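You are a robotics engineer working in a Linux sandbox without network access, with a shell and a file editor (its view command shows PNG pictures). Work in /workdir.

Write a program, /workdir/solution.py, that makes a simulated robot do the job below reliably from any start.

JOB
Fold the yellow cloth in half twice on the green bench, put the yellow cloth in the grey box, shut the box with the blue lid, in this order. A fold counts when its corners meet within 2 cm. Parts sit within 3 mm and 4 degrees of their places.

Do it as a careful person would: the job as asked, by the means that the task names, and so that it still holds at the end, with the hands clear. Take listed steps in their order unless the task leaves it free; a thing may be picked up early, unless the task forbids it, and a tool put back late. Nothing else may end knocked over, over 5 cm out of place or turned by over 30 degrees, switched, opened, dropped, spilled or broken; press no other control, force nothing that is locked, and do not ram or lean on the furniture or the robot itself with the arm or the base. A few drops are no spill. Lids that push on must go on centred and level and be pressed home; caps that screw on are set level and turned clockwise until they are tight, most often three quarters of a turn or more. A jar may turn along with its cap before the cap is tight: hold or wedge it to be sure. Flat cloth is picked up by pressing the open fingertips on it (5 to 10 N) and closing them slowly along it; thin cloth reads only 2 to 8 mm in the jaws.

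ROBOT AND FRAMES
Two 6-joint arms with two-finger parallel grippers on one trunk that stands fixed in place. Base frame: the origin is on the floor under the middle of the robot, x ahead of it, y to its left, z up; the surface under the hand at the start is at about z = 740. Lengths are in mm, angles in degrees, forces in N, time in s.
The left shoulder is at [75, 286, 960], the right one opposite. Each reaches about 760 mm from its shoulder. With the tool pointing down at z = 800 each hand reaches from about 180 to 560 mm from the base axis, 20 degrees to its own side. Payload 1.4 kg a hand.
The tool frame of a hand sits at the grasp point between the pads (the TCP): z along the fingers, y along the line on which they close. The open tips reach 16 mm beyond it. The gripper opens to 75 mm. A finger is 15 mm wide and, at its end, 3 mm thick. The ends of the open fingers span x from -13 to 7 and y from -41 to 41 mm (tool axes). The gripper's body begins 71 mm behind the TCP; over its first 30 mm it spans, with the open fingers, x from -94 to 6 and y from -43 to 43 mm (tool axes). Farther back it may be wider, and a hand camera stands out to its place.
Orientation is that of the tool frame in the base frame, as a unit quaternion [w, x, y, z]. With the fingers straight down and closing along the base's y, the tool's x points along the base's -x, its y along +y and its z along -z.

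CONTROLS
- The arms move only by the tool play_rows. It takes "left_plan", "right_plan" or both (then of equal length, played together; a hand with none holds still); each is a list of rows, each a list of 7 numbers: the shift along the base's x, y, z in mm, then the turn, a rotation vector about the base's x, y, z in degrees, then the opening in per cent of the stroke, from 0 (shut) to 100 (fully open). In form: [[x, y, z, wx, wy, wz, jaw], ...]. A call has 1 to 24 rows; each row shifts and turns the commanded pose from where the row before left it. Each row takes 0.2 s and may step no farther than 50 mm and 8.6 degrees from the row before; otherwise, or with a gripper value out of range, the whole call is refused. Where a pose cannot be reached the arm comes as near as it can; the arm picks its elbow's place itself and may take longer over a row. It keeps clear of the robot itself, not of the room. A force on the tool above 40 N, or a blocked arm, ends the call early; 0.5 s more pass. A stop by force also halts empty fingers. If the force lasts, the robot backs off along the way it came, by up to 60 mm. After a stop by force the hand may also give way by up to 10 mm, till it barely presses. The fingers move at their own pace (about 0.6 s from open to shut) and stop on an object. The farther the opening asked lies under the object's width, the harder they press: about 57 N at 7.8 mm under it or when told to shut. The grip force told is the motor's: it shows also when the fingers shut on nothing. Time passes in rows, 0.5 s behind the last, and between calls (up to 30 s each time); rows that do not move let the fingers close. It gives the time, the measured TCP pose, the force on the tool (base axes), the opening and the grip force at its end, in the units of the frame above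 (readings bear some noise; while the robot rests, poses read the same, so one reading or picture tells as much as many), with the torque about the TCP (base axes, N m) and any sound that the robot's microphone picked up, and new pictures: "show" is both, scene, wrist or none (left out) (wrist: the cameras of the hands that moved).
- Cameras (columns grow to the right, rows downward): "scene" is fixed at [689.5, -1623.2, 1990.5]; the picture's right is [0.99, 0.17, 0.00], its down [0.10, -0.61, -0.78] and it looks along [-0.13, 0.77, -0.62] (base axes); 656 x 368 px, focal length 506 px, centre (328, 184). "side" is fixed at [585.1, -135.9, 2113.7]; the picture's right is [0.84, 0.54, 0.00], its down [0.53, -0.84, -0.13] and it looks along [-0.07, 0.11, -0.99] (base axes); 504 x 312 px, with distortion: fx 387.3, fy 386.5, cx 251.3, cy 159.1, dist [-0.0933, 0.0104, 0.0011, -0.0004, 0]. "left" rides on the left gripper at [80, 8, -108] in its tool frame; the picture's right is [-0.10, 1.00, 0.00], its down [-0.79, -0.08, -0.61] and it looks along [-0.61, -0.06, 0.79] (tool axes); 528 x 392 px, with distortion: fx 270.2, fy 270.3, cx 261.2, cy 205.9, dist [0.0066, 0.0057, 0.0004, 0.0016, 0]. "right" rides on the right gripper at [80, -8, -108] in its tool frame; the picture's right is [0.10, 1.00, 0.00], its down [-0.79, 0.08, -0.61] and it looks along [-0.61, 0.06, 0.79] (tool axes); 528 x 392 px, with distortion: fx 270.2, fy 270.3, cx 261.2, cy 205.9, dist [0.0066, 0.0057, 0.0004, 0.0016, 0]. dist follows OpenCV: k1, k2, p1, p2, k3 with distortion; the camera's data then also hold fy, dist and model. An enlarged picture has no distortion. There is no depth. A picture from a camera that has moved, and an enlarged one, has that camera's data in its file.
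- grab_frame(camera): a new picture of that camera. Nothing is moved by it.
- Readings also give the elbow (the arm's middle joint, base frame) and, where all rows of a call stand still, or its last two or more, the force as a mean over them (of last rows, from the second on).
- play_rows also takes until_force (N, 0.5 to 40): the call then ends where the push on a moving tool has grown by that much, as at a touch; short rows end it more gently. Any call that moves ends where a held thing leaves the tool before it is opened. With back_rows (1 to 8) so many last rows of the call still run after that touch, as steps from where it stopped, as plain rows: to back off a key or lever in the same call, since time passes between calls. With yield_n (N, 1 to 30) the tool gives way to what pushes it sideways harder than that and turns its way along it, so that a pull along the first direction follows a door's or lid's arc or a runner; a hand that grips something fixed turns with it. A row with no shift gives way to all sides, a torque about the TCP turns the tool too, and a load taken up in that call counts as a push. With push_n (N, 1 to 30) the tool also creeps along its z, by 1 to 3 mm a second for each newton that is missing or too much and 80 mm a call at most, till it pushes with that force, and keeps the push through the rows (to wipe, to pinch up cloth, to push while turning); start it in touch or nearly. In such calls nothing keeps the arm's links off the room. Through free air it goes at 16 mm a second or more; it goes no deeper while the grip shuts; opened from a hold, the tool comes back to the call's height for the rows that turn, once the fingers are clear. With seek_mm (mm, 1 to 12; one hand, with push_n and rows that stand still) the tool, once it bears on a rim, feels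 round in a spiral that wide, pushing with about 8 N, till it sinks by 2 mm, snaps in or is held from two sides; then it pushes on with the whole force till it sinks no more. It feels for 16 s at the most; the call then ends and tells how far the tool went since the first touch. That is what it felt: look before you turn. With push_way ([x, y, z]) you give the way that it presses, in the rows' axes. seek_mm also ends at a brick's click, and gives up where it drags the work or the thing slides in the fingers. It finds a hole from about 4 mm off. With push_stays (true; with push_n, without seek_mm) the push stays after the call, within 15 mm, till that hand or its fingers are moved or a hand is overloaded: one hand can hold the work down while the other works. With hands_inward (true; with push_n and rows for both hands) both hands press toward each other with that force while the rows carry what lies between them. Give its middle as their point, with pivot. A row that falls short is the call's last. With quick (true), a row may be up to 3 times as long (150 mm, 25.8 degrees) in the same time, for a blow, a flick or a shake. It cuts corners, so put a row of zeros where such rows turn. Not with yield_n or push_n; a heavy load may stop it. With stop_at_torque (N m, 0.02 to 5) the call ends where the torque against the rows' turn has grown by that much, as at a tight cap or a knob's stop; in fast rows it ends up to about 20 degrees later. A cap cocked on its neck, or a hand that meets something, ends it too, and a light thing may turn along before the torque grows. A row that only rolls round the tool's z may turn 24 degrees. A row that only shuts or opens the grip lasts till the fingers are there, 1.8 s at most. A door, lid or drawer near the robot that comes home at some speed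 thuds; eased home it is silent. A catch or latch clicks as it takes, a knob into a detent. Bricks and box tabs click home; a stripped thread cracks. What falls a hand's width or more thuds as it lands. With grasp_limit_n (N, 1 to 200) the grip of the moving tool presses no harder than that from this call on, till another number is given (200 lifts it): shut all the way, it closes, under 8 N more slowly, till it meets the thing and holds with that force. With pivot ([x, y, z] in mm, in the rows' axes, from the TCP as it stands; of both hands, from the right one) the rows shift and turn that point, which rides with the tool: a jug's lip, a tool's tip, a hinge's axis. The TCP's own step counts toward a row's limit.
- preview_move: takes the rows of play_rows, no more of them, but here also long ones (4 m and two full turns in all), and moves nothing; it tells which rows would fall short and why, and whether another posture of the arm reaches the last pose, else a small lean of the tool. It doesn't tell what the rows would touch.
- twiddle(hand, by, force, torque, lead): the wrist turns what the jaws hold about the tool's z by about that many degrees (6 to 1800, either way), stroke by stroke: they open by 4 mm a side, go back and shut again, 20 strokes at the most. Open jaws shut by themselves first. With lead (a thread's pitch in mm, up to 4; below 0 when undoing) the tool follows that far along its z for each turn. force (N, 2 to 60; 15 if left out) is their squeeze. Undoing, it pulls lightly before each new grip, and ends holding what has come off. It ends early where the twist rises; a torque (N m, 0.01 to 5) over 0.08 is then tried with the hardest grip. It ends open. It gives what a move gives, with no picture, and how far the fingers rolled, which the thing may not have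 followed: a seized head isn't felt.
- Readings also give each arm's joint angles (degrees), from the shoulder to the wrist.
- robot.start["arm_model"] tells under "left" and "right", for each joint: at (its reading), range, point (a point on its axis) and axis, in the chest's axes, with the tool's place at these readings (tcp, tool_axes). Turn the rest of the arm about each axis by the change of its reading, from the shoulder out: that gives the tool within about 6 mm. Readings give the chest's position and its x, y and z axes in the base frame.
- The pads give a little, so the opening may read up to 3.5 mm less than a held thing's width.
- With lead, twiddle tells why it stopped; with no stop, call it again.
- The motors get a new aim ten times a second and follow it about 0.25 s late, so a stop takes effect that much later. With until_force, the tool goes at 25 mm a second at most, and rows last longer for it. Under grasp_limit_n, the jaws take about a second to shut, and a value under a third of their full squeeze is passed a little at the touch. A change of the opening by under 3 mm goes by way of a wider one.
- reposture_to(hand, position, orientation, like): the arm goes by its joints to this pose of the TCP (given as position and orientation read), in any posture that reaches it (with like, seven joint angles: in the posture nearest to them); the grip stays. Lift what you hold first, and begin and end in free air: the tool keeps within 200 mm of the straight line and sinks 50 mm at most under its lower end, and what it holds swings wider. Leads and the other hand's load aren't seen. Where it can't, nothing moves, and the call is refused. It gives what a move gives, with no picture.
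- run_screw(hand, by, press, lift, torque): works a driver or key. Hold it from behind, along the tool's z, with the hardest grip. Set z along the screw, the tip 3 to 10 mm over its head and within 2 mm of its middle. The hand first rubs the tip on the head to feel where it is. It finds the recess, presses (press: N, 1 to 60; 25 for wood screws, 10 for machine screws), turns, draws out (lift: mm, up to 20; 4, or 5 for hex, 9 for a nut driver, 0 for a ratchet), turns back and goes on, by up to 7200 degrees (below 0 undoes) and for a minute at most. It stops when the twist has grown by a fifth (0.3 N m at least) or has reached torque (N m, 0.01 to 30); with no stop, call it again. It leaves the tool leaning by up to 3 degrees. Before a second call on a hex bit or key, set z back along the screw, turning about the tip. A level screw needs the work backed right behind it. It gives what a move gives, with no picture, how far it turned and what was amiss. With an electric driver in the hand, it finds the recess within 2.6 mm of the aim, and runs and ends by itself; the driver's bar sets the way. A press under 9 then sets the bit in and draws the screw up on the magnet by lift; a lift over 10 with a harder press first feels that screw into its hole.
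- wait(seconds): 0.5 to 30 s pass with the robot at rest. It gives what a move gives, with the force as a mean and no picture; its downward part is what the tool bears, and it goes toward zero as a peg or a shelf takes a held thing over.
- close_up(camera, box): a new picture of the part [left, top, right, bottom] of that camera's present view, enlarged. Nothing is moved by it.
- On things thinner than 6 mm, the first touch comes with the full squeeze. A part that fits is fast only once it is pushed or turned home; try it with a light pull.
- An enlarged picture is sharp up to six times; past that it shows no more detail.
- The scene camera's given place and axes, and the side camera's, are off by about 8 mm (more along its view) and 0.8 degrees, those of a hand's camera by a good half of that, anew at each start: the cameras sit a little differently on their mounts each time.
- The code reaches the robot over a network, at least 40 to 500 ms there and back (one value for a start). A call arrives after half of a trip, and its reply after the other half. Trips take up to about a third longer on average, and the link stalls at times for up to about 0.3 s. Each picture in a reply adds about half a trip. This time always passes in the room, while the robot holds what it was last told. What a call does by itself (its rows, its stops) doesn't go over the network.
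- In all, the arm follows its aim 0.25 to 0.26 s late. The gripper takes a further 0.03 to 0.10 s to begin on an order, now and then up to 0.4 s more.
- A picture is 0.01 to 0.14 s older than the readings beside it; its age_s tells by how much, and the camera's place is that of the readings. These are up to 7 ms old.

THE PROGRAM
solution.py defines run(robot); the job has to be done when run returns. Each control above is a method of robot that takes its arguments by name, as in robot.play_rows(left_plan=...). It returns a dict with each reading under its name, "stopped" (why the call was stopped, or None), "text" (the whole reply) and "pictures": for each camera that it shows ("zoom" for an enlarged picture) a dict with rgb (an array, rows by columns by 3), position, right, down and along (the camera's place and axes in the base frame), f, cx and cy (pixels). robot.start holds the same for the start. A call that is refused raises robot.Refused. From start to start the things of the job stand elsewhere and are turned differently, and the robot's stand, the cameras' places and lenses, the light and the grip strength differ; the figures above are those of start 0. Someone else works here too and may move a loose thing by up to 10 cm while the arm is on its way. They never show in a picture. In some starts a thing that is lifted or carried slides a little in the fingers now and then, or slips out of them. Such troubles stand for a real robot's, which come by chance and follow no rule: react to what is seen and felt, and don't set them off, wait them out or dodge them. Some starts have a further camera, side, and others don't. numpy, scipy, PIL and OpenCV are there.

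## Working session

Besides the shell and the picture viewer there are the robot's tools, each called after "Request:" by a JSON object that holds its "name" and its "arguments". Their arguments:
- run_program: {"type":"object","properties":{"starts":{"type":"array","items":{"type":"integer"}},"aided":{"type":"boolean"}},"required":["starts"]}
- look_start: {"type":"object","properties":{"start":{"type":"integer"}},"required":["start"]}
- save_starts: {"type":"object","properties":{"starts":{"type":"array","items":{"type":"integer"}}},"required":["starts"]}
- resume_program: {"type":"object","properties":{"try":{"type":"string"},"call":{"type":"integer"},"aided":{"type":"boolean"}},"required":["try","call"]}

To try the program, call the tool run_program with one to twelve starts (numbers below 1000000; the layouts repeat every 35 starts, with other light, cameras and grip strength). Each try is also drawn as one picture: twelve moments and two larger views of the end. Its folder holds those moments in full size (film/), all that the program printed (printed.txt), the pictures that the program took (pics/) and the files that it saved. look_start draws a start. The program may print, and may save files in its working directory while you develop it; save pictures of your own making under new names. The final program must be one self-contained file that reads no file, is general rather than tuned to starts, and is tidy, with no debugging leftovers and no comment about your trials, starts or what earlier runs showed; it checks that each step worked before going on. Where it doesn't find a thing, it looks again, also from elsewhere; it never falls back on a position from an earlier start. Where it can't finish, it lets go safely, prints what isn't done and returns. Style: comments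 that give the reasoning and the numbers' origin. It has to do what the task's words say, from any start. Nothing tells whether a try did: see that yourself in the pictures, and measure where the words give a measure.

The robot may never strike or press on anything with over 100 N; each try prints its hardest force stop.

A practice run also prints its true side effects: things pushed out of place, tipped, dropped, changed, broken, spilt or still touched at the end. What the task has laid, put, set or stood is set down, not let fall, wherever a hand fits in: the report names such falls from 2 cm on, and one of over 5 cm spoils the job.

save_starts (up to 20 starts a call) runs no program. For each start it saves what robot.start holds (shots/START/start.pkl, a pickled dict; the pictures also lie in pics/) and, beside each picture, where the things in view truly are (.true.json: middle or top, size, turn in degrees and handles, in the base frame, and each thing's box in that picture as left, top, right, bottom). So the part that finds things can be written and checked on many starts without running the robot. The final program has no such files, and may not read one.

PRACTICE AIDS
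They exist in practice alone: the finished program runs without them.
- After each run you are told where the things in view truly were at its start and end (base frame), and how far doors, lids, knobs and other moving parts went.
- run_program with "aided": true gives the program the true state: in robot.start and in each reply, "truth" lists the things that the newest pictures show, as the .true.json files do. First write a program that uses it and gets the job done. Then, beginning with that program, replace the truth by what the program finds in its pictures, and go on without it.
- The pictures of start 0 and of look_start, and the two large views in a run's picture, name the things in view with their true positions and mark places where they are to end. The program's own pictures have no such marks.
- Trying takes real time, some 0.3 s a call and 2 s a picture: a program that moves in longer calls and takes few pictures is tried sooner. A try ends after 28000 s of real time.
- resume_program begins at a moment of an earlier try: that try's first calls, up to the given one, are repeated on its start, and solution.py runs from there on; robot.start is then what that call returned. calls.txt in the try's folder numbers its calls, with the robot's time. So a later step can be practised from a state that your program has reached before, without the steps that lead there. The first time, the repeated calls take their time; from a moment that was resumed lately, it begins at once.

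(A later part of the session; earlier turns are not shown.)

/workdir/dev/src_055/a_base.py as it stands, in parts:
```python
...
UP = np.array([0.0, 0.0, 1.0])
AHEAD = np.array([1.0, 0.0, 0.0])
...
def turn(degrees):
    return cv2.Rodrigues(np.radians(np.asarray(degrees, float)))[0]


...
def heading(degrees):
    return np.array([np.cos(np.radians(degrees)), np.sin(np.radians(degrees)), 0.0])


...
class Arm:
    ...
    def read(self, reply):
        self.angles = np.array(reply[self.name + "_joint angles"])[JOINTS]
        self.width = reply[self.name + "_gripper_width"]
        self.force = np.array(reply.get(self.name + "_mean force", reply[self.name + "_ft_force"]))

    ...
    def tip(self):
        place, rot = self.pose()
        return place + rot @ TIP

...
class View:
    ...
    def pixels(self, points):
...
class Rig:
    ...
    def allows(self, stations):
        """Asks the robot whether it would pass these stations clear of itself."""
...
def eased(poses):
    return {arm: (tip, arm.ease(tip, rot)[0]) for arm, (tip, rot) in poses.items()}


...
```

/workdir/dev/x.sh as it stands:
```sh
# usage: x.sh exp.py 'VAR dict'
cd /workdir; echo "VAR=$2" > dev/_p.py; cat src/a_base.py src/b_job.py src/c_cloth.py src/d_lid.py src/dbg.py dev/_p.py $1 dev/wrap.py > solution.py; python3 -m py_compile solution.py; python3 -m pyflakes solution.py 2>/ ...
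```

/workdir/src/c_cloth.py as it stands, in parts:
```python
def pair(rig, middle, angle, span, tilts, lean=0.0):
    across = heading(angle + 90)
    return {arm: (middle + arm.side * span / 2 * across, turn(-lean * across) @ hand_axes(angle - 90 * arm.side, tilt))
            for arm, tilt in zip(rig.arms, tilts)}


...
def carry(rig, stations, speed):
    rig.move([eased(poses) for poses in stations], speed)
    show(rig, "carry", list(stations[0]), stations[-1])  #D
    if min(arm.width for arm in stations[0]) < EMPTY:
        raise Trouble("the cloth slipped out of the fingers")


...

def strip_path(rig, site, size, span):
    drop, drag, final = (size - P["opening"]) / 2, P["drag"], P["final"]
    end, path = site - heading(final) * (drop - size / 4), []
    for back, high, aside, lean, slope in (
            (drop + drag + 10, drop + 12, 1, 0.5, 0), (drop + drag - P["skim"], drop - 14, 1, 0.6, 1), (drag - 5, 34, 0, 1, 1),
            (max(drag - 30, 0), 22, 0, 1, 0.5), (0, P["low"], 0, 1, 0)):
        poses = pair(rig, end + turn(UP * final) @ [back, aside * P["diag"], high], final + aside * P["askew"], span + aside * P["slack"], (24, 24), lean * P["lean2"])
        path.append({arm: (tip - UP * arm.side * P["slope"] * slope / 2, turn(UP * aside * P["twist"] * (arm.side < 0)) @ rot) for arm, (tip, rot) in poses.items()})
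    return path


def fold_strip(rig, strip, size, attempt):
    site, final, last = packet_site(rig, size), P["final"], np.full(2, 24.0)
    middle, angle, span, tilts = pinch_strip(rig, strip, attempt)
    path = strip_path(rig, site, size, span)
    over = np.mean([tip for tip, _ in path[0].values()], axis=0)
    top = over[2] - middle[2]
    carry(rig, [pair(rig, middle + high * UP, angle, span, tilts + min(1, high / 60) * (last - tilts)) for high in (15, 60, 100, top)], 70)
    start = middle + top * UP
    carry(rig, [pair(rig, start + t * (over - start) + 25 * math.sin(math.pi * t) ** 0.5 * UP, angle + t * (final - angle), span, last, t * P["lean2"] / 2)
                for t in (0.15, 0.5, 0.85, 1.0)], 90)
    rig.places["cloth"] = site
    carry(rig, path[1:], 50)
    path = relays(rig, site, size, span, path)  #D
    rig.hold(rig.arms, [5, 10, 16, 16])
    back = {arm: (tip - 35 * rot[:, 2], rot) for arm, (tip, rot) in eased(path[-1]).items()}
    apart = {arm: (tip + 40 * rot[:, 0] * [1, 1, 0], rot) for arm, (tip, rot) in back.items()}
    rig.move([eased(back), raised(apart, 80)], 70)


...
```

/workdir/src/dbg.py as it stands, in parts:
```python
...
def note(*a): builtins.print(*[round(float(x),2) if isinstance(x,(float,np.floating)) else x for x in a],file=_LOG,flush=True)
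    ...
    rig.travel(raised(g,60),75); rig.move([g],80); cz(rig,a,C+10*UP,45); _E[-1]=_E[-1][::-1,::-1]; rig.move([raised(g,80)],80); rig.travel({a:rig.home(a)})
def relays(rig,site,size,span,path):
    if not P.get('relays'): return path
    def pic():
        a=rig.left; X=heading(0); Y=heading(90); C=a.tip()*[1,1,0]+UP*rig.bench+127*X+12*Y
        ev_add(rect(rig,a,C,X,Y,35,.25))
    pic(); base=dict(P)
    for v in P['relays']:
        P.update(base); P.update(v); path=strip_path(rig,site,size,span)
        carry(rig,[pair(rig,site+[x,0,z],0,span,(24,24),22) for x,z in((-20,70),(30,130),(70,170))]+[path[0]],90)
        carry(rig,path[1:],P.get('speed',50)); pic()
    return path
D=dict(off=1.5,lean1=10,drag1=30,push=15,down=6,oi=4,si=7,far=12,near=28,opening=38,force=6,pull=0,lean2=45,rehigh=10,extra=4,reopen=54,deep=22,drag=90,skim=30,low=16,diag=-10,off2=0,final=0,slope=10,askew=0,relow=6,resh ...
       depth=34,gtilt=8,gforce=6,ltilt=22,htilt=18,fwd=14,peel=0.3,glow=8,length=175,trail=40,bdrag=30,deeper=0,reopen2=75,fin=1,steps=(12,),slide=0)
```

```bash
cd /workdir && ls -d shots/*/pics/*side.png | cut -d/ -f2 | sort -n | tr '\n' ' '; python3 - <<'E'
s=open('src/c_cloth.py').read()
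a=s.index("def strip_path("); b=s.index("def fold_strip(")
s=s[:a]+'''def strip_path(rig, site, size, span):
    drop, drag, final = (size - P["opening"]) / 2, P["drag"], P["final"]
    end, path = site - heading(final) * (drop - size / 4), []
    for back, high, aside, lean, slope in (
            (drop + drag + 10, drop + 12, 1, P["lean0"], P["slope0"]), (drop + drag - P["skim"], drop - 14, 1, P["lean0"] + 4, P["slope"]),
            (drag - 5, P["mid"], 0, P["lean2"], P["slope"]),
            (max(drag - 30, -8), P["low"] + 6, 0, P["lean2"], P["slope2"]), (min(0, drag - 40), P["low"], 0, P["lean2"], P["slope2"])):
        poses = pair(rig, end + turn(UP * final) @ [back, aside * P["diag"], high], final + aside * P["askew"], span + P["slack"], (P["tiltl"], P["tiltr"]), lean)
        path.append({arm: (tip - UP * arm.side * slope / 2, turn(UP * P["twist" if arm.side < 0 else "twistl"]) @ rot) for arm, (tip, rot) in poses.items()})
    return path


'''+s[b:]
open('src/c_cloth.py','w').write(s)
s=open('src/dbg.py').read()
s=s.replace("steps=(12,),slide=0","steps=(9,),slide=1,lean0=22,slope0=0,mid=34,slope2=0,tiltl=24,tiltr=24,twistl=0,speed=50")
a=s.index("def relays("); b=s.index("D=dict(off")
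s=s[:a]+'''def overhead(rig,M,tag):
    p=rig.start0['pictures']['side']; c=View(p).pixels(M)[0]; r=135*p['f']/np.linalg.norm(M-p['position'])
    v=View(rig.robot.close_up(camera='side',box=[int(c[0]-r),int(c[1]-r),int(c[0]+r),int(c[1]+r)])['pictures']['zoom'])
    ax=110-.5*np.arange(440); g=M+ax[:,None,None]*AHEAD+ax[None,:,None]*heading(90)+8*UP
    px=v.pixels(g).reshape(440,440,2).astype(np.float32); cv2.imwrite(f'o_{tag}.png',cv2.remap(v.rgb,px[...,0],px[...,1],cv2.INTER_CUBIC)[...,::-1])
def relays(rig,site,size,span,path):
    if not P.get('relays'): return path
    import json
    def pic(n,v):
        overhead(rig,(rig.left.tip()+rig.right.tip())/2*[1,1,0]+UP*rig.bench+75*AHEAD,n); note('RELAY',json.dumps([n,v,rig.left.width,rig.right.width]))
    pic(0,{}); base=dict(P); R=np.random.default_rng(int(abs(rig.start0['pictures']['scene']['position'][0])*1000)+P.get('seed',0))
    for n in range(1,P['count']+1):
        for _ in range(6):
            v={k:x[R.integers(len(x))] for k,x in P['relays'].items()}
            P.update(base); P.update(v); path=strip_path(rig,site,size,span)
            up=[pair(rig,site+[x,0,z],0,span,(24,24),22) for x,z in((-20,70),(30,130),(70,175))]
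            if rig.allows([eased(p) for p in up+path]): break
        else: break
        carry(rig,up+[path[0]],100)
        carry(rig,path[1:],P['speed']); pic(n,v)
    return path
'''+s[b:]
open('src/dbg.py','w').write(s)
E
bash dev/x.sh dev/f1.py "{'all':dict(only2=1,count=8,relays=dict(diag=[-40,50],slope=[-15,30],slope0=[-15,20],slope2=[-8,8],lean2=[25,50],lean0=[0,35],low=[10,24],drag=[10,80],skim=[5,60],speed=[30,110],slack=[-3,7],twist=[-15,15],twistl=[-15,15],tiltl=[24,36],tiltr=[24,36],askew=[-15,15]))}"
```

```text
0 1 2 3 4 5 6 7 8 9 10 11 12 13 14 15 16 17 18 19 20 21 22 23 24 25 26 27 28 29 30 31 32 33 34 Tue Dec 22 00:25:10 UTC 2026
```

```bash
cd /workdir && ls && wc -l src/*.py dev/f1.py && cat dev/x.sh dev/l.sh && cat src/a_base.py
```

```text
__pycache__
dev
pics
runs
shots
solution.py
src
start0
  688 src/a_base.py
  117 src/b_job.py
  321 src/c_cloth.py
  119 src/d_lid.py
  208 src/dbg.py
   23 dev/f1.py
 1476 total
# usage: x.sh exp.py 'VAR dict'
cd /workdir; echo "VAR=$2" > dev/_p.py; cat src/a_base.py src/b_job.py src/c_cloth.py src/d_lid.py src/dbg.py dev/_p.py $1 dev/wrap.py > solution.py; python3 -m py_compile solution.py; python3 -m pyflakes solution.py 2>/dev/null | grep -v "multiple\|unused\|redefinition"; date
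cd /workdir; date; n=$(ls runs | tail -1 | cut -c1-3)
for d in $(ls -dv runs/${n}_*); do echo "${d##*start}: $(grep -E "$1" $d/log.txt | grep -v 'moved. [123] ' | sed -E 's/\.0\b//g; s/array//g; s/stopped in row//; s/the commanded pose is now the measured one//' | cut -c1-${W:-150} | tr '\n' '|')"; done
import math
import re
from collections import namedtuple

import cv2
import numpy as np
from scipy import ndimage
from scipy.spatial.transform import Rotation

UP = np.array([0.0, 0.0, 1.0])
AHEAD = np.array([1.0, 0.0, 0.0])
DOWN = np.diag([-1.0, 1.0, -1.0])
JOINTS = [0, 1, 3, 4, 5, 6]
STROKE = 75.0
EMPTY = 0.8
TIP = np.array([4.0, 0.0, 16.0])
APEX = np.array([7.0, 38.5, 14.0])
STIFFNESS = np.array([80.0, 80.0, 80.0, 10.0, 10.0, 10.0])
ERROR_MEAN = np.r_[np.zeros(6), 0.04, 0.06, 0.45, np.zeros(9)]
ERROR_SIGMA = np.r_[1.5, 1.5, 1.5, 3, 3, 3, 0.03, 0.04, 0.2, 4, 4, 8, 0.5, 0.5, 0.5, 15, 15, 15]
PLAY = np.array([0.2, 0.15, 0.15, 0.25, 0.25, 0.3])
EASINGS = sorted((math.hypot(tilt, twist), tilt, twist) for tilt in range(-30, 55, 5) for twist in range(0, 40, 6))
EDGE_TERMS = 5
CELL = 4.0
GRID = np.stack(np.meshgrid(np.arange(140, 900, CELL), np.arange(-640, 640, CELL), 0.0, indexing="ij"), -1)[:, :, 0]

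Slab = namedtuple("Slab", "name colour half radius depth top knob")
LID = Slab("lid", "blue", 102.0, 10.0, 3.0, 9.0, 26.0)
BOX = Slab("box", "grey", 100.0, 9.0, 45.0, 45.0, 0.0)
KNOB = 13.0
# (z, least x, greatest x, half width at the least)
HULL = [(16, -13, 7, 0), (-12, -35, 15, 10), (-40, -60, 22, 20), (-71, -94, 30, 43), (-101, -94, 105, 43)]


class Trouble(Exception):
    """A step did not work."""


def turn(degrees):
    return cv2.Rodrigues(np.radians(np.asarray(degrees, float)))[0]


def turn_vector(matrix):
    return np.degrees(Rotation.from_matrix(matrix).as_rotvec())


def unit(v):
    return np.asarray(v, float) / np.linalg.norm(v)


def heading(degrees):
    return np.array([np.cos(np.radians(degrees)), np.sin(np.radians(degrees)), 0.0])


def bearing(v):
    return np.degrees(np.arctan2(v[1], v[0]))


def wrap(degrees, period=360.0):
    return (degrees + period / 2) % period - period / 2


def hand_axes(yaw=0.0, tilt=0.0):
    return turn([0, 0, yaw]) @ turn([0, -tilt, 0]) @ DOWN


def fit(blocks, mean, sigma, scales, first=None):
    x = np.array(mean if first is None else first, float)
    weight = 1.0 / np.asarray(sigma, float) ** 2
    for scale in scales:
        normal, slope = np.diag(weight), weight * (x - mean)
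        for function, index in blocks:
            part = x[index]
            miss = function(part)
            if len(miss) == 0:
                continue
            jac = np.array([function(part + 1e-3 * e) - miss for e in np.eye(len(part))]).T / 1e-3
            trust = 1.0 / (1.0 + (miss / scale) ** 2)
            normal[np.ix_(index, index)] += jac.T @ (jac * trust[:, None])
            slope[index] += jac.T @ (trust * miss)
        x -= np.linalg.solve(normal, slope)
    return x


class Arm:
    def __init__(self, name, start):
        self.name = name
        self.side = 1 if name == "left" else -1
        model, chest = start["arm_model"][name], np.array(start["chest position"])
        self.zero = np.array(model["at"])[JOINTS]
        self.limits = np.array(model["range"])[JOINTS]
        self.points = np.array(model["point"])[JOINTS] + chest
        self.axes = np.array([unit(a) for a in np.array(model["axis"])[JOINTS]])
        self.tool = (np.array(model["tcp"]) + chest,
                     Rotation.from_matrix(np.array(model["tool_axes"]).T).as_matrix())
        self.base = self.points[0]
        place, rot, points, _ = self.chain(np.array([0, 0, 90, 90, 90, 0]))
        self.shoulder = points[1] - self.base
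        self.wrist = rot.T @ (np.array([points[5][0], place[1], points[4][2]]) - place)
        forearm = points[3] - points[2]
        self.lengths = points[2][2] - points[1][2], np.linalg.norm(forearm), points[3][2] - points[4][2]
        self.crook = math.atan2(forearm[2], forearm[0])
        self.errors = ERROR_MEAN.copy()
        self.trim = np.zeros(6)
        self.read(start)
        self.command = self.chain(self.angles)[:2]
        self.adrift = True
        self.jaw = self.width
        place, axes = camera_pose(start["pictures"][name])
        self.mount = (self.command[1].T @ (place - self.command[0]), self.command[1].T @ axes)

    def read(self, reply):
        self.angles = np.array(reply[self.name + "_joint angles"])[JOINTS]
        self.width = reply[self.name + "_gripper_width"]
        self.force = np.array(reply.get(self.name + "_mean force", reply[self.name + "_ft_force"]))

    def chain(self, angles):
        rot, shift, points, axes = np.eye(3), np.zeros(3), [], []
        for point, axis, angle in zip(self.points, self.axes, angles - self.zero):
            points.append(rot @ point + shift)
            axes.append(rot @ axis)
            rot = rot @ turn(axis * angle)
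            shift = points[-1] - rot @ point
        return rot @ self.tool[0] + shift, rot @ self.tool[1], np.array(points), np.array(axes)

    def moments(self, angles):
        place, rot, points, axes = self.chain(angles)
        masses = [(2, points[2], 9.0), (3, points[3], 8.0), (6, place + rot @ [-40, 0, -120], 12.0)]
        return np.array([sum(np.cross(at - points[j], -UP * newtons) @ axes[j] / 1000
                             for link, at, newtons in masses if link > j) for j in (1, 2, 3)])

    def slack(self, angles, errors=None, moments=None):
        errors = self.errors if errors is None else errors
        moments = self.moments(angles) if moments is None else moments
        return errors[:6] + np.r_[0, errors[6:9] * moments, 0, 0]

    def pose(self):
        place, rot = self.chain(self.angles + self.slack(self.angles))[:2]
        return place + self.errors[15:], rot

    def tip(self):
        place, rot = self.pose()
        return place + rot @ TIP

    def lens(self, errors=None):
        errors = self.errors if errors is None else errors
        return self.mount[0] + self.mount[1] @ errors[9:12], self.mount[1] @ turn(errors[12:15])

    def camera(self, angles, errors=None, moments=None, play=0.0):
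        errors = self.errors if errors is None else errors
        place, rot = self.chain(angles + self.slack(angles, errors, moments) + play)[:2]
        offset, axes = self.lens(errors)
        return place + errors[15:] + rot @ offset, rot @ axes

    def solve(self, place, rot, margin=0.0):
        wrist = place - self.errors[15:] + rot @ self.wrist - self.base
        swing = math.atan2(wrist[1], wrist[0])
        cos, sin = math.cos(swing), math.sin(swing)
        x, _, z = (np.array([[cos, sin, 0], [-sin, cos, 0], [0, 0, 1]]) @ rot).T
        pitch = math.atan2(z[0], z[2]) % (2 * math.pi)
        level = np.array([math.cos(pitch), 0, -math.sin(pitch)])
        roll = math.atan2(x @ [-z[1] * math.sin(pitch), math.hypot(z[0], z[2]), -z[1] * math.cos(pitch)], x @ level)
        upper, fore, link = self.lengths
        out = math.hypot(wrist[0], wrist[1]) - self.shoulder[0] - link * math.sin(pitch)
        high = wrist[2] - self.shoulder[2] - link * math.cos(pitch)
        bend = (out ** 2 + high ** 2 - upper ** 2 - fore ** 2) / (2 * upper * fore)
        if abs(bend) > math.cos(math.radians(3 * margin)):
            return None
        bend = math.acos(bend)
        lift = math.atan2(out, high) - math.atan2(fore * math.sin(bend), upper + fore * math.cos(bend))
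        elbow = bend + self.crook
        angles = np.degrees([-self.side * swing, lift, elbow, pitch - lift - elbow,
                             math.pi / 2 + self.side * math.asin(z[1]), -self.side * roll])
        inside = (angles > self.limits[:, 0] + margin).all() and (angles < self.limits[:, 1] - margin).all()
        return angles if inside else None

    def reaches(self, tip, rot, margin=6.0):
        place = tip - rot @ TIP
        camera, palm = place + rot @ self.mount[0] - self.base, place - 100 * rot[:, 2] - self.base
        clear = (camera[0] > 130 or camera[2] > -40) and palm[0] > 170
        return clear and self.solve(place, rot, margin) is not None

    def ease(self, tip, rot, margin=6.0):
        """The reachable axes nearest to the wanted ones, and how far they differ."""
        swing = bearing(tip - self.base)
        back = -np.sign(wrap(bearing(-rot[:, 0]) - swing))
        for cost, tilt, twist in EASINGS:
            eased = turn(heading(swing - 90) * tilt) @ turn(UP * back * twist) @ rot
            if self.reaches(tip, eased, margin):
                return eased, cost
        return rot, np.inf

    def aim(self, tip, rot):
        angles = self.solve(tip - rot @ TIP, rot)
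        if angles is None:
            raise Trouble(f"the {self.name} hand cannot reach {np.round(tip)}")
        return angles - self.slack(angles)

    def order(self, tip, rot, push=None):
        angles = self.aim(tip, rot)
        if push is not None:
            points, axes = self.chain(angles)[2:]
            angles = angles + np.degrees(np.cross(axes, tip - points) @ push / 1000 / STIFFNESS)
        return self.chain(angles + self.trim)[:2]


def camera_pose(picture):
    axes = np.c_[picture["right"], picture["down"], picture["along"]]
    return np.array(picture["position"], float), Rotation.from_matrix(axes).as_matrix()


class View:
    def __init__(self, picture, arm=None):
        self.rgb = picture["rgb"]
        self.arm = arm
        self.angles = None if arm is None else arm.angles.copy()
        self.place, self.axes = camera_pose(picture) if arm is None else arm.camera(arm.angles)
        self.focal = picture["f"]
        self.matrix = np.array([[picture["f"], 0, picture["cx"] - 0.5],
                                [0, picture.get("fy", picture["f"]), picture["cy"] - 0.5], [0, 0, 1]])
        self.dist = np.array(picture.get("dist", np.zeros(5)), float)
        hsv = cv2.cvtColor(cv2.GaussianBlur(self.rgb, (0, 0), 0.7), cv2.COLOR_RGB2HSV).astype(int)
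        hue, sat, val = 2 * hsv[..., 0], hsv[..., 1], hsv[..., 2]
        self.yellow = (hue > 32) & (hue < 70) & (sat > 145) & (val > 35)
        self.green = (hue > 80) & (hue < 190) & (sat > 45) & (val > 18)
        self.blue = (hue > 205) & (hue < 250) & (sat > 80) & (val > 40)
        self.grey = (sat < 60) & (val > 55) & ~self.green

    def rays(self, pixels):
        if len(pixels) == 0:
            return np.zeros((0, 3))
        flat = cv2.undistortPoints(np.array(pixels, float).reshape(-1, 1, 2), self.matrix, self.dist)
        return np.c_[flat.reshape(-1, 2), np.ones(len(pixels))]

    def on_level(self, pixels, z):
        rays = self.rays(pixels) @ self.axes.T
        return self.place + rays * ((z - self.place[2]) / np.minimum(rays[:, 2:], -1e-3))

    def pixels(self, points):
        local = (np.asarray(points, float).reshape(-1, 3) - self.place) @ self.axes
        flat = local[:, :2] / np.maximum(local[:, 2:], 1e-6)
        ahead = (local[:, 2] > 1) & (np.abs(flat).max(axis=1) < 1.5)
        x, y = np.where(ahead[:, None], flat, 0.0).T
        k1, k2, p1, p2, k3 = self.dist
        r2 = x * x + y * y
        radial = 1 + r2 * (k1 + r2 * (k2 + r2 * k3))
        bent = np.c_[x * radial + 2 * p1 * x * y + p2 * (r2 + 2 * x * x),
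                     y * radial + p1 * (r2 + 2 * y * y) + 2 * p2 * x * y]
        return np.where(ahead[:, None], bent * np.diag(self.matrix)[:2] + self.matrix[:2, 2], -1e4)

    def at(self, image, pixels, order=0):
        pixels = np.asarray(pixels)
        return ndimage.map_coordinates(image, [pixels[..., 1], pixels[..., 0]], order=order)

    def border(self, mask, outside, shade, every=5):
        """Sub-pixel points where the mask meets the outside mask."""
        labels, _ = ndimage.label(mask)
        mask = mask & (np.bincount(labels.ravel())[labels] > 300)
        contours = cv2.findContours(mask.astype(np.uint8), cv2.RETR_EXTERNAL, cv2.CHAIN_APPROX_NONE)[0]
        if not contours:
            return np.zeros((0, 2))
        pixels = np.vstack([c[::every, 0] for c in contours])
        pixels = pixels[((pixels > 6) & (pixels < np.array(mask.shape[::-1]) - 7)).all(axis=1)]
        slope = np.dstack(np.gradient(cv2.GaussianBlur(mask.astype(np.float32), (0, 0), 2))[::-1])
        out = -slope[pixels[:, 1], pixels[:, 0]]
        out /= np.linalg.norm(out, axis=1, keepdims=True) + 1e-9
        keep = self.at(outside, pixels + 5 * out) & self.at(outside, pixels + 3 * out)
        pixels, out = pixels[keep], out[keep]
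        steps = np.arange(-4, 4.01, 0.25)
        profile = self.at(shade, pixels[:, None] + steps[:, None] * out[:, None], 1)
        high, low = profile[:, :4].mean(axis=1), profile[:, -4:].mean(axis=1)
        share = np.clip((profile - low[:, None]) / (high - low + 1e-6)[:, None], 0, 1)
        return pixels + out * (0.25 * share.sum(axis=1) - 4.125)[:, None]

    def yellowness(self):
        return self.rgb.astype(np.float32) @ np.float32([1.0, 0.3, -0.8])

    def rim(self, mask, every=3):
        rgb = self.rgb.astype(np.float32)
        return self.border(mask, self.green, rgb @ np.float32([0.5, -1.0, 0.5]), every)

    def cloth_border(self, every=5):
        return self.border(self.yellow, self.green, self.yellowness(), every)


def finger_apexes(view):
    """Pixels of the two finger ends, each only where cloth lies behind it."""
    arm, found = view.arm, {}
    shade = view.yellowness()
    for sign in (1, -1):
        local = (APEX * [1, sign, 1] - arm.mount[0]) @ arm.mount[1]
        u, v = np.round(view.matrix @ local / local[2])[:2].astype(int)
        left, top = u - 40, v - 35
        patch, cloth = shade[top:v + 35, left:u + 40], view.yellow[top:v + 35, left:u + 40]
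        if cloth.mean() < 0.3:
            continue
        bright, dark = np.median(patch[cloth]), np.percentile(patch, 2)
        fine = cv2.resize(patch, None, fx=4, fy=4, interpolation=cv2.INTER_LINEAR)
        labels, _ = ndimage.label(fine < (bright + dark) / 2)
        lowest = labels[-1][labels[-1] > 0]
        if len(lowest) == 0:
            continue
        rows, columns = np.nonzero(labels == np.bincount(lowest).argmax())
        end = rows < rows.min() + 8
        apex = np.array([left + (columns[end].mean() + 0.5) / 4 - 0.5, top + rows.min() / 4 - 0.5])
        around = np.linspace(np.pi, 2 * np.pi, 9)
        if rows.min() > 8 and np.ptp(columns[end]) < 40 and view.at(
                view.yellow, apex + 6 * np.c_[np.cos(around), np.sin(around)]).all():
            found[sign] = apex
< truncated lines 330-425 >
...       place, axes = cameras[key]
            ways = rays @ axes.T
            depth = (x[8] + 1.5 - place[2]) / np.minimum(ways[:, 2], -0.05)
            off, normals = outline_miss(place[:2] + ways[:, :2] * depth[:, None],
                                        x[:8].reshape(4, 2), x[9:shape].reshape(4, -1))
            slant = np.abs(ways[:, 2]) / np.hypot(ways[:, 2], (ways[:, :2] * normals).sum(axis=1))
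            return off * slant * view.focal / depth / 0.7
        return miss

    def apex_block(view, sign, ray):
        def miss(x):
            offset, axes = view.arm.lens(x)
            local = (APEX * [1, sign, 1] - offset) @ axes
            return (local[:2] / local[2] - ray[:2]) * view.focal / 0.7
        return miss

    def square(x):
        sides = np.linalg.norm(x.reshape(4, 2) - np.roll(x.reshape(4, 2), 1, axis=0), axis=1)
        return np.r_[(sides - sides.mean()) / 4, (np.linalg.norm(x[:2] - x[4:6]) - np.linalg.norm(x[2:4] - x[6:])) / 10]

    def anchor_block(arm):
        angles = np.mean([view.angles for view in views if view.arm is arm], axis=0)
        read, moments = arm.chain(angles)[0], arm.moments(angles)
        return lambda x: (arm.chain(angles + arm.slack(angles, x, moments))[0] + x[15:] - read) / 4

    blocks += [(square, np.arange(8))] + [(anchor_block(arm), own[arm]) for arm in arms]
    for view in views:
        play = sum(map(len, mean)) + np.arange(6)
        mean.append(np.zeros(6))
        sigma.append(PLAY)
        pixels = view.cloth_border()
        near = np.linalg.norm(view.on_level(pixels, bench) - corners.mean(axis=0), axis=1) < 300
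        edges.append((edge_block(view, view.rays(pixels[near]), view.arm.moments(view.angles)),
                      np.r_[np.arange(shape), own[view.arm], play]))
        blocks += [(apex_block(view, sign, view.rays([pixel])[0]), own[view.arm])
                   for sign, pixel in finger_apexes(view).items()]
    x = fit(edges + blocks, np.concatenate(mean), np.concatenate(sigma), [60, 40, 25, 15, 10, 6, 4, 3, 2, 2, 2, 2])
    for arm in arms:
        arm.errors = x[own[arm]]
    misses = [np.percentile(np.abs(f(x[i])), 75) * 0.7 if len(f(x[i])) else 0.0 for f, i in edges]
    play = np.abs([x[i[-6:]] / PLAY for _, i in edges]).max()
    note("calibrate", x[8], np.round(misses, 2).tolist(), play, len(blocks) - 3)  #D
    return Sheet(np.c_[x[:8].reshape(4, 2), np.full(4, x[8])], x[9:shape].reshape(4, -1)), max(misses) < 1.5 and play < 4


def spot_slab(views, slab, height):
    """Rough pose of the box or lid: a square rimmed with its colour, with green all round it."""
    counts = np.zeros((3, GRID[..., 0].size))
    for view in views:
        pixels = view.pixels(GRID + UP * height)
        counts += [view.at(mask, pixels) for mask in (getattr(view, slab.colour), view.yellow, view.green)]
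    seen = counts.sum(axis=0).reshape(GRID.shape[:2]) > 0
    own, yellow, green = (counts / (counts.sum(axis=0) + 1e-6)).reshape(3, *GRID.shape[:2]).astype(np.float32)
    reach = np.arange(-38, 39) * CELL
    offsets = np.stack(np.meshgrid(reach, reach, 0.0, indexing="ij"), -1)[:, :, 0]
    best = 0.0, None
    for yaw in range(-42, 48, 6):
        out = np.abs(offsets @ turn(UP * yaw)).max(axis=-1) - slab.half
        score = 1.0
        for share, low, high in ((own + yellow, -slab.half - 1, -2), (own, -18, -2), (green + 0.4 * ~seen, 2, 18)):
            zone = ((out > low) & (out < high)).astype(np.float32)
            score = score * cv2.filter2D(share.astype(np.float32), -1, zone / zone.sum(), borderType=cv2.BORDER_CONSTANT)
        if score.max() > best[0]:
            best = score.max(), (GRID.reshape(-1, 3)[score.argmax()] + UP * height, turn(UP * yaw))
    note("spot", slab.name, best[0], best[1] and (best[1][0], bearing(best[1][1][:, 0])))  #D
    return best[1] if best[0] > 0.25 else None


def trace_slab(views, slab, guess, sigma, gate=25.0):
    """Fits the silhouette; gives the pose and how many of the four sides were seen to fit."""
    rays = [view.rays(view.rim(getattr(view, slab.colour))) @ view.axes.T for view in views]
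    eyes = np.vstack([np.tile(view.place, (len(own), 1)) for view, own in zip(views, rays)])
    rays = np.vstack(rays)
    steep = rays[:, 2] < -0.3
    eyes, rays = eyes[steep], rays[steep]

    def pose(x):
        return guess[0] + x[:3], turn(x[3:]) @ guess[1]

    def grazes(x):
        place, rot = pose(x)
        start, way = (eyes - place) @ rot, rays @ rot
        depth = (np.linspace(0, -slab.depth, 2 + int(slab.depth / 6)) - start[:, 2:]) / way[:, 2:]
        points = start[:, None, :2] + way[:, None, :2] * depth[..., None]
        corner = np.abs(points) - (slab.half - slab.radius)
        out = np.linalg.norm(np.maximum(corner, 0), axis=-1) + np.minimum(corner.max(axis=-1), 0) - slab.radius
        return out.min(axis=1), points[np.arange(len(out)), out.argmin(axis=1)]

    near = np.abs(grazes(np.zeros(6))[0]) < gate
    eyes, rays = eyes[near], rays[near]
    x = fit([(lambda x: grazes(x)[0], np.arange(6))], np.zeros(6), sigma, [15, 10, 6, 3, 2, 1, 1, 0.7])
    out, points = grazes(x)
    points = points[np.abs(out) < 1.5]
    sides = np.bincount(np.round(np.arctan2(points[:, 1], points[:, 0]) / (np.pi / 2)).astype(int) % 4, minlength=4)
    note("trace", slab.name, pose(x)[0], turn_vector(pose(x)[1]), sides, len(out), np.round(np.median(np.abs(out)), 2) if len(out) else None)  #D
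    return pose(x), int((sides >= 10).sum())


def between(a, b, t):
    return a[0] + t * (b[0] - a[0]), turn(t * turn_vector(b[1] @ a[1].T)) @ a[1]


def viewpoint(arm, target, distance, yaw, tilt=0.0, ahead=22.0):
    """A pose from which the hand camera sees the target, `ahead` degrees off the tool's z."""
    for extra in range(0, 60, 5):
        rot = turn(heading(bearing(target - arm.base) - 90) * extra) @ hand_axes(yaw, tilt)
        sight = rot @ [-np.sin(np.radians(ahead)), 0, np.cos(np.radians(ahead))]
        tip = target - distance * sight + rot @ (TIP - arm.mount[0])
        if arm.reaches(tip, rot):
            return tip, rot
    return None


class Rig:
    def __init__(self, robot):
        self.robot = robot
        self.left, self.right = self.arms = [Arm(name, robot.start) for name in ("left", "right")]
        self.fixed = [name for name in ("scene", "side") if name in robot.start["pictures"]]
        self.bench = 740.0
        self.reply = robot.start
        self.free = np.zeros(GRID.shape[:2], bool)
        self.places = {"cloth": None, "box": None, "lid": None}

    def play(self, commands, jaws=None, **options):
        """commands: arm -> list of commanded poses, one for each row."""
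        count, done = len(next(iter(commands.values()))), 0
        while done < count:
            part, plans = range(done, min(done + 24, count)), {}
            for arm, poses in commands.items():
                rows = plans[arm.name + "_plan"] = []
                for k in part:
                    arm.jaw = arm.jaw if jaws is None else jaws[k]
                    step = np.r_[poses[k][0] - arm.command[0], turn_vector(poses[k][1] @ arm.command[1].T)]
                    step /= max(1.0, np.linalg.norm(step[:3]) / 49, np.linalg.norm(step[3:]) / 8.5)
                    rows.append([*step.tolist(), float(np.clip(100 * arm.jaw / STROKE, 0, 100))])
                    arm.command = arm.command[0] + step[:3], turn(step[3:]) @ arm.command[1]
            self.reply = self.robot.play_rows(**plans, **options)
            for arm in self.arms:
                arm.read(self.reply)
            stopped, done = self.reply["stopped"] or "", part.stop
            if stopped or "out of reach" in self.reply["text"]:
                note("STOPPED", self.reply["time_s"], [k.replace("out of reach, approached as far as the arm can","short")[:105] for k in self.reply["text"].split("\n") if not re.match("(left|right|chest|time)[_ ][a-z_ ]*:|stops so|.*joints allow", k)], [a.width for a in commands])  #D
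                for arm in commands:
                    if stopped or arm.name + " hand out of reach" in self.reply["text"]:
                        arm.command, arm.adrift = arm.chain(arm.angles)[:2], True
                row = re.search(r"row (\d+)", stopped)
                if not (row and "left the tool" in stopped and all(arm.width > EMPTY for arm in commands)):
                    return False
                done = min(part.start + int(row.group(1)), count - 1)
        return True

    def follow(self, tracks, speed, jaw=None, **options):
        """tracks: arm -> commanded poses to pass through; speed in mm/s."""
        tracks = {arm: [arm.command] + list(track) for arm, track in tracks.items()}
        cost = np.max([[max(np.linalg.norm(b[0] - a[0]) / (0.2 * speed),
                            np.linalg.norm(turn_vector(b[1] @ a[1].T)) / min(8.0, 0.1 * speed), 1e-6)
                        for a, b in zip(track, track[1:])] for track in tracks.values()], axis=0)
        marks = np.r_[0, np.cumsum(cost)]
        pace = np.ones(int(np.ceil(marks[-1])) + 1)
        pace[0] = pace[-1] = 0.5
        where = np.interp(np.cumsum(pace) / pace.sum() * marks[-1], marks, np.arange(len(marks)))
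        legs = np.minimum(where.astype(int), len(cost) - 1)
        commands = {arm: [between(track[k], track[k + 1], w - k) for k, w in zip(legs, where)]
                    for arm, track in tracks.items()}
        return self.play(commands, None if jaw is None else [jaw] * len(where), **options)

    def move(self, stations, speed=100.0, jaw=None):
        """stations: a list of dicts arm -> (tip, axes), passed in straight lines."""
        if not self.follow({arm: [arm.order(*poses[arm]) for poses in stations] for arm in stations[0]}, speed, jaw):
            raise Trouble("a move was cut short")

    def travel(self, goals, jaw=None):
        tracks = {}
        for arm, (tip, rot) in goals.items():
            arm.trim = np.zeros(6)
            goal = arm.aim(tip, rot)
            track = [arm.chain(arm.angles + t * (goal - arm.angles))[:2] for t in np.linspace(0, 1, 9)]
            floor = min(track[0][0][2], track[-1][0][2])
            tracks[arm] = [(place + UP * max(0.0, floor - place[2]), axes) for place, axes in track[1:]]
        if not self.follow(tracks, 220.0, jaw):
            return False
        for arm in goals:
            if arm.adrift:
                self.anchor(arm)
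        return True

    def allows(self, stations):
        """Asks the robot whether it would pass these stations clear of itself."""
        plans = {}
        for arm in stations[0]:
            if any(arm.solve(poses[arm][0] - poses[arm][1] @ TIP, poses[arm][1]) is None for poses in stations):
                return False
            track = [arm.command] + [arm.order(*poses[arm]) for poses in stations]
            plans[arm.name + "_plan"] = [[*(b[0] - a[0]).tolist(), *turn_vector(b[1] @ a[1].T).tolist(), min(100.0, 100 * arm.jaw / STROKE)]
                                         for a, b in zip(track, track[1:])]
        text = self.robot.preview_move(**plans)["text"]
        if "fall short" in text: note("preview", text[:150])  #D
        return "fall short" not in text

    def anchor(self, arm):
        x, y, z, w = Rotation.from_matrix(arm.command[1]).as_quat()
        try:
            self.reply = self.robot.reposture_to(hand=arm.name, position=arm.command[0].tolist(), orientation=[w, x, y, z],
                                                 like=self.reply[arm.name + "_joint angles"])
        except self.robot.Refused:
            return
        arm.read(self.reply)
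        arm.adrift = False

    def settle(self, poses, tolerance=1.0):
        for _ in range(3):
            off = {arm: pose for arm, pose in poses.items()
                   if np.linalg.norm((arm.tip() - pose[0]) * [1, 1, 0.5]) > tolerance
                   or np.linalg.norm(turn_vector(arm.pose()[1] @ pose[1].T)) > 0.5 * tolerance}
            if not off:
                break
            for arm, pose in off.items():
                arm.trim = np.clip(arm.trim + 0.8 * (arm.aim(*pose) - arm.angles), -2, 2)
            self.play({arm: [arm.order(*pose)] * 2 for arm, pose in off.items()})
        show(self, "settled", list(poses), poses)  #D

    def press(self, poses, force):
        tracks = {arm: [arm.order(tip - UP, rot), arm.order(tip, rot, -force * UP)] for arm, (tip, rot) in poses.items()}
        if not self.follow(tracks, 40.0):
            raise Trouble("the hand met something on its way down")

    def hold(self, arms, jaws):
        return self.play({arm: [arm.command] * len(jaws) for arm in arms}, jaws)

    def home(self, arm):
        return np.array([280.0, arm.side * 330.0, self.bench + 220]), hand_axes()

    def look(self, arm):
        return View(self.robot.grab_frame(camera=arm.name)["pictures"][arm.name], arm)

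    def look_fixed(self):
        return [View(self.robot.grab_frame(camera=name)["pictures"][name]) for name in self.fixed]

    def chart(self, views):
        free, taken = False, False
        for view in views:
            pixels = view.pixels(GRID + UP * self.bench)
            free = free | view.at(view.green | view.yellow, pixels)
            taken = taken | view.at(view.blue | view.grey, pixels)
        self.free = np.where(free | taken, free, self.free.ravel()).reshape(self.free.shape)

    def room(self):
        """A function: how far points lie inside the free part of the bench (below 0: outside)."""
        free = ndimage.binary_closing(self.free, iterations=2)
        depth = CELL * (ndimage.distance_transform_edt(free) - ndimage.distance_transform_edt(~free))
        return lambda points: ndimage.map_coordinates(depth, ((points - GRID[0, 0])[:, :2] / CELL).T, order=1, mode="nearest")

    def gap(self, points):
        """How near the points come to the box, the lid or its knob."""
        least = np.inf
        for slab in (BOX, LID):
            pose = self.places[slab.name]
            if pose is not None:
                local = (points - pose[0]) @ pose[1]
                for half, top in ((slab.half, 0.0), (KNOB, slab.knob)):
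                    out = np.c_[np.abs(local[:, :2]) - half, local[:, 2] - top]
                    least = min(least, (np.linalg.norm(np.maximum(out, 0), axis=1) + np.minimum(out.max(axis=1), 0)).min())
        return least


def hull(stations, jaw):
    """Points on the outside of the hands at these stations."""
    local = np.array([(x, sign * max(half, jaw / 2 + 4), z) for z, low, high, half in HULL
                      for x in np.linspace(low, high, 5) for sign in (-1, 0, 1)]) - TIP
    return np.vstack([tip + local @ rot.T for poses in stations for tip, rot in poses.values()])


def eased(poses):
    return {arm: (tip, arm.ease(tip, rot)[0]) for arm, (tip, rot) in poses.items()}


def shifted(poses, shift):
    return {arm: (tip + shift, rot) for arm, (tip, rot) in poses.items()}


def raised(poses, height):
    return eased(shifted(poses, UP * height))
```

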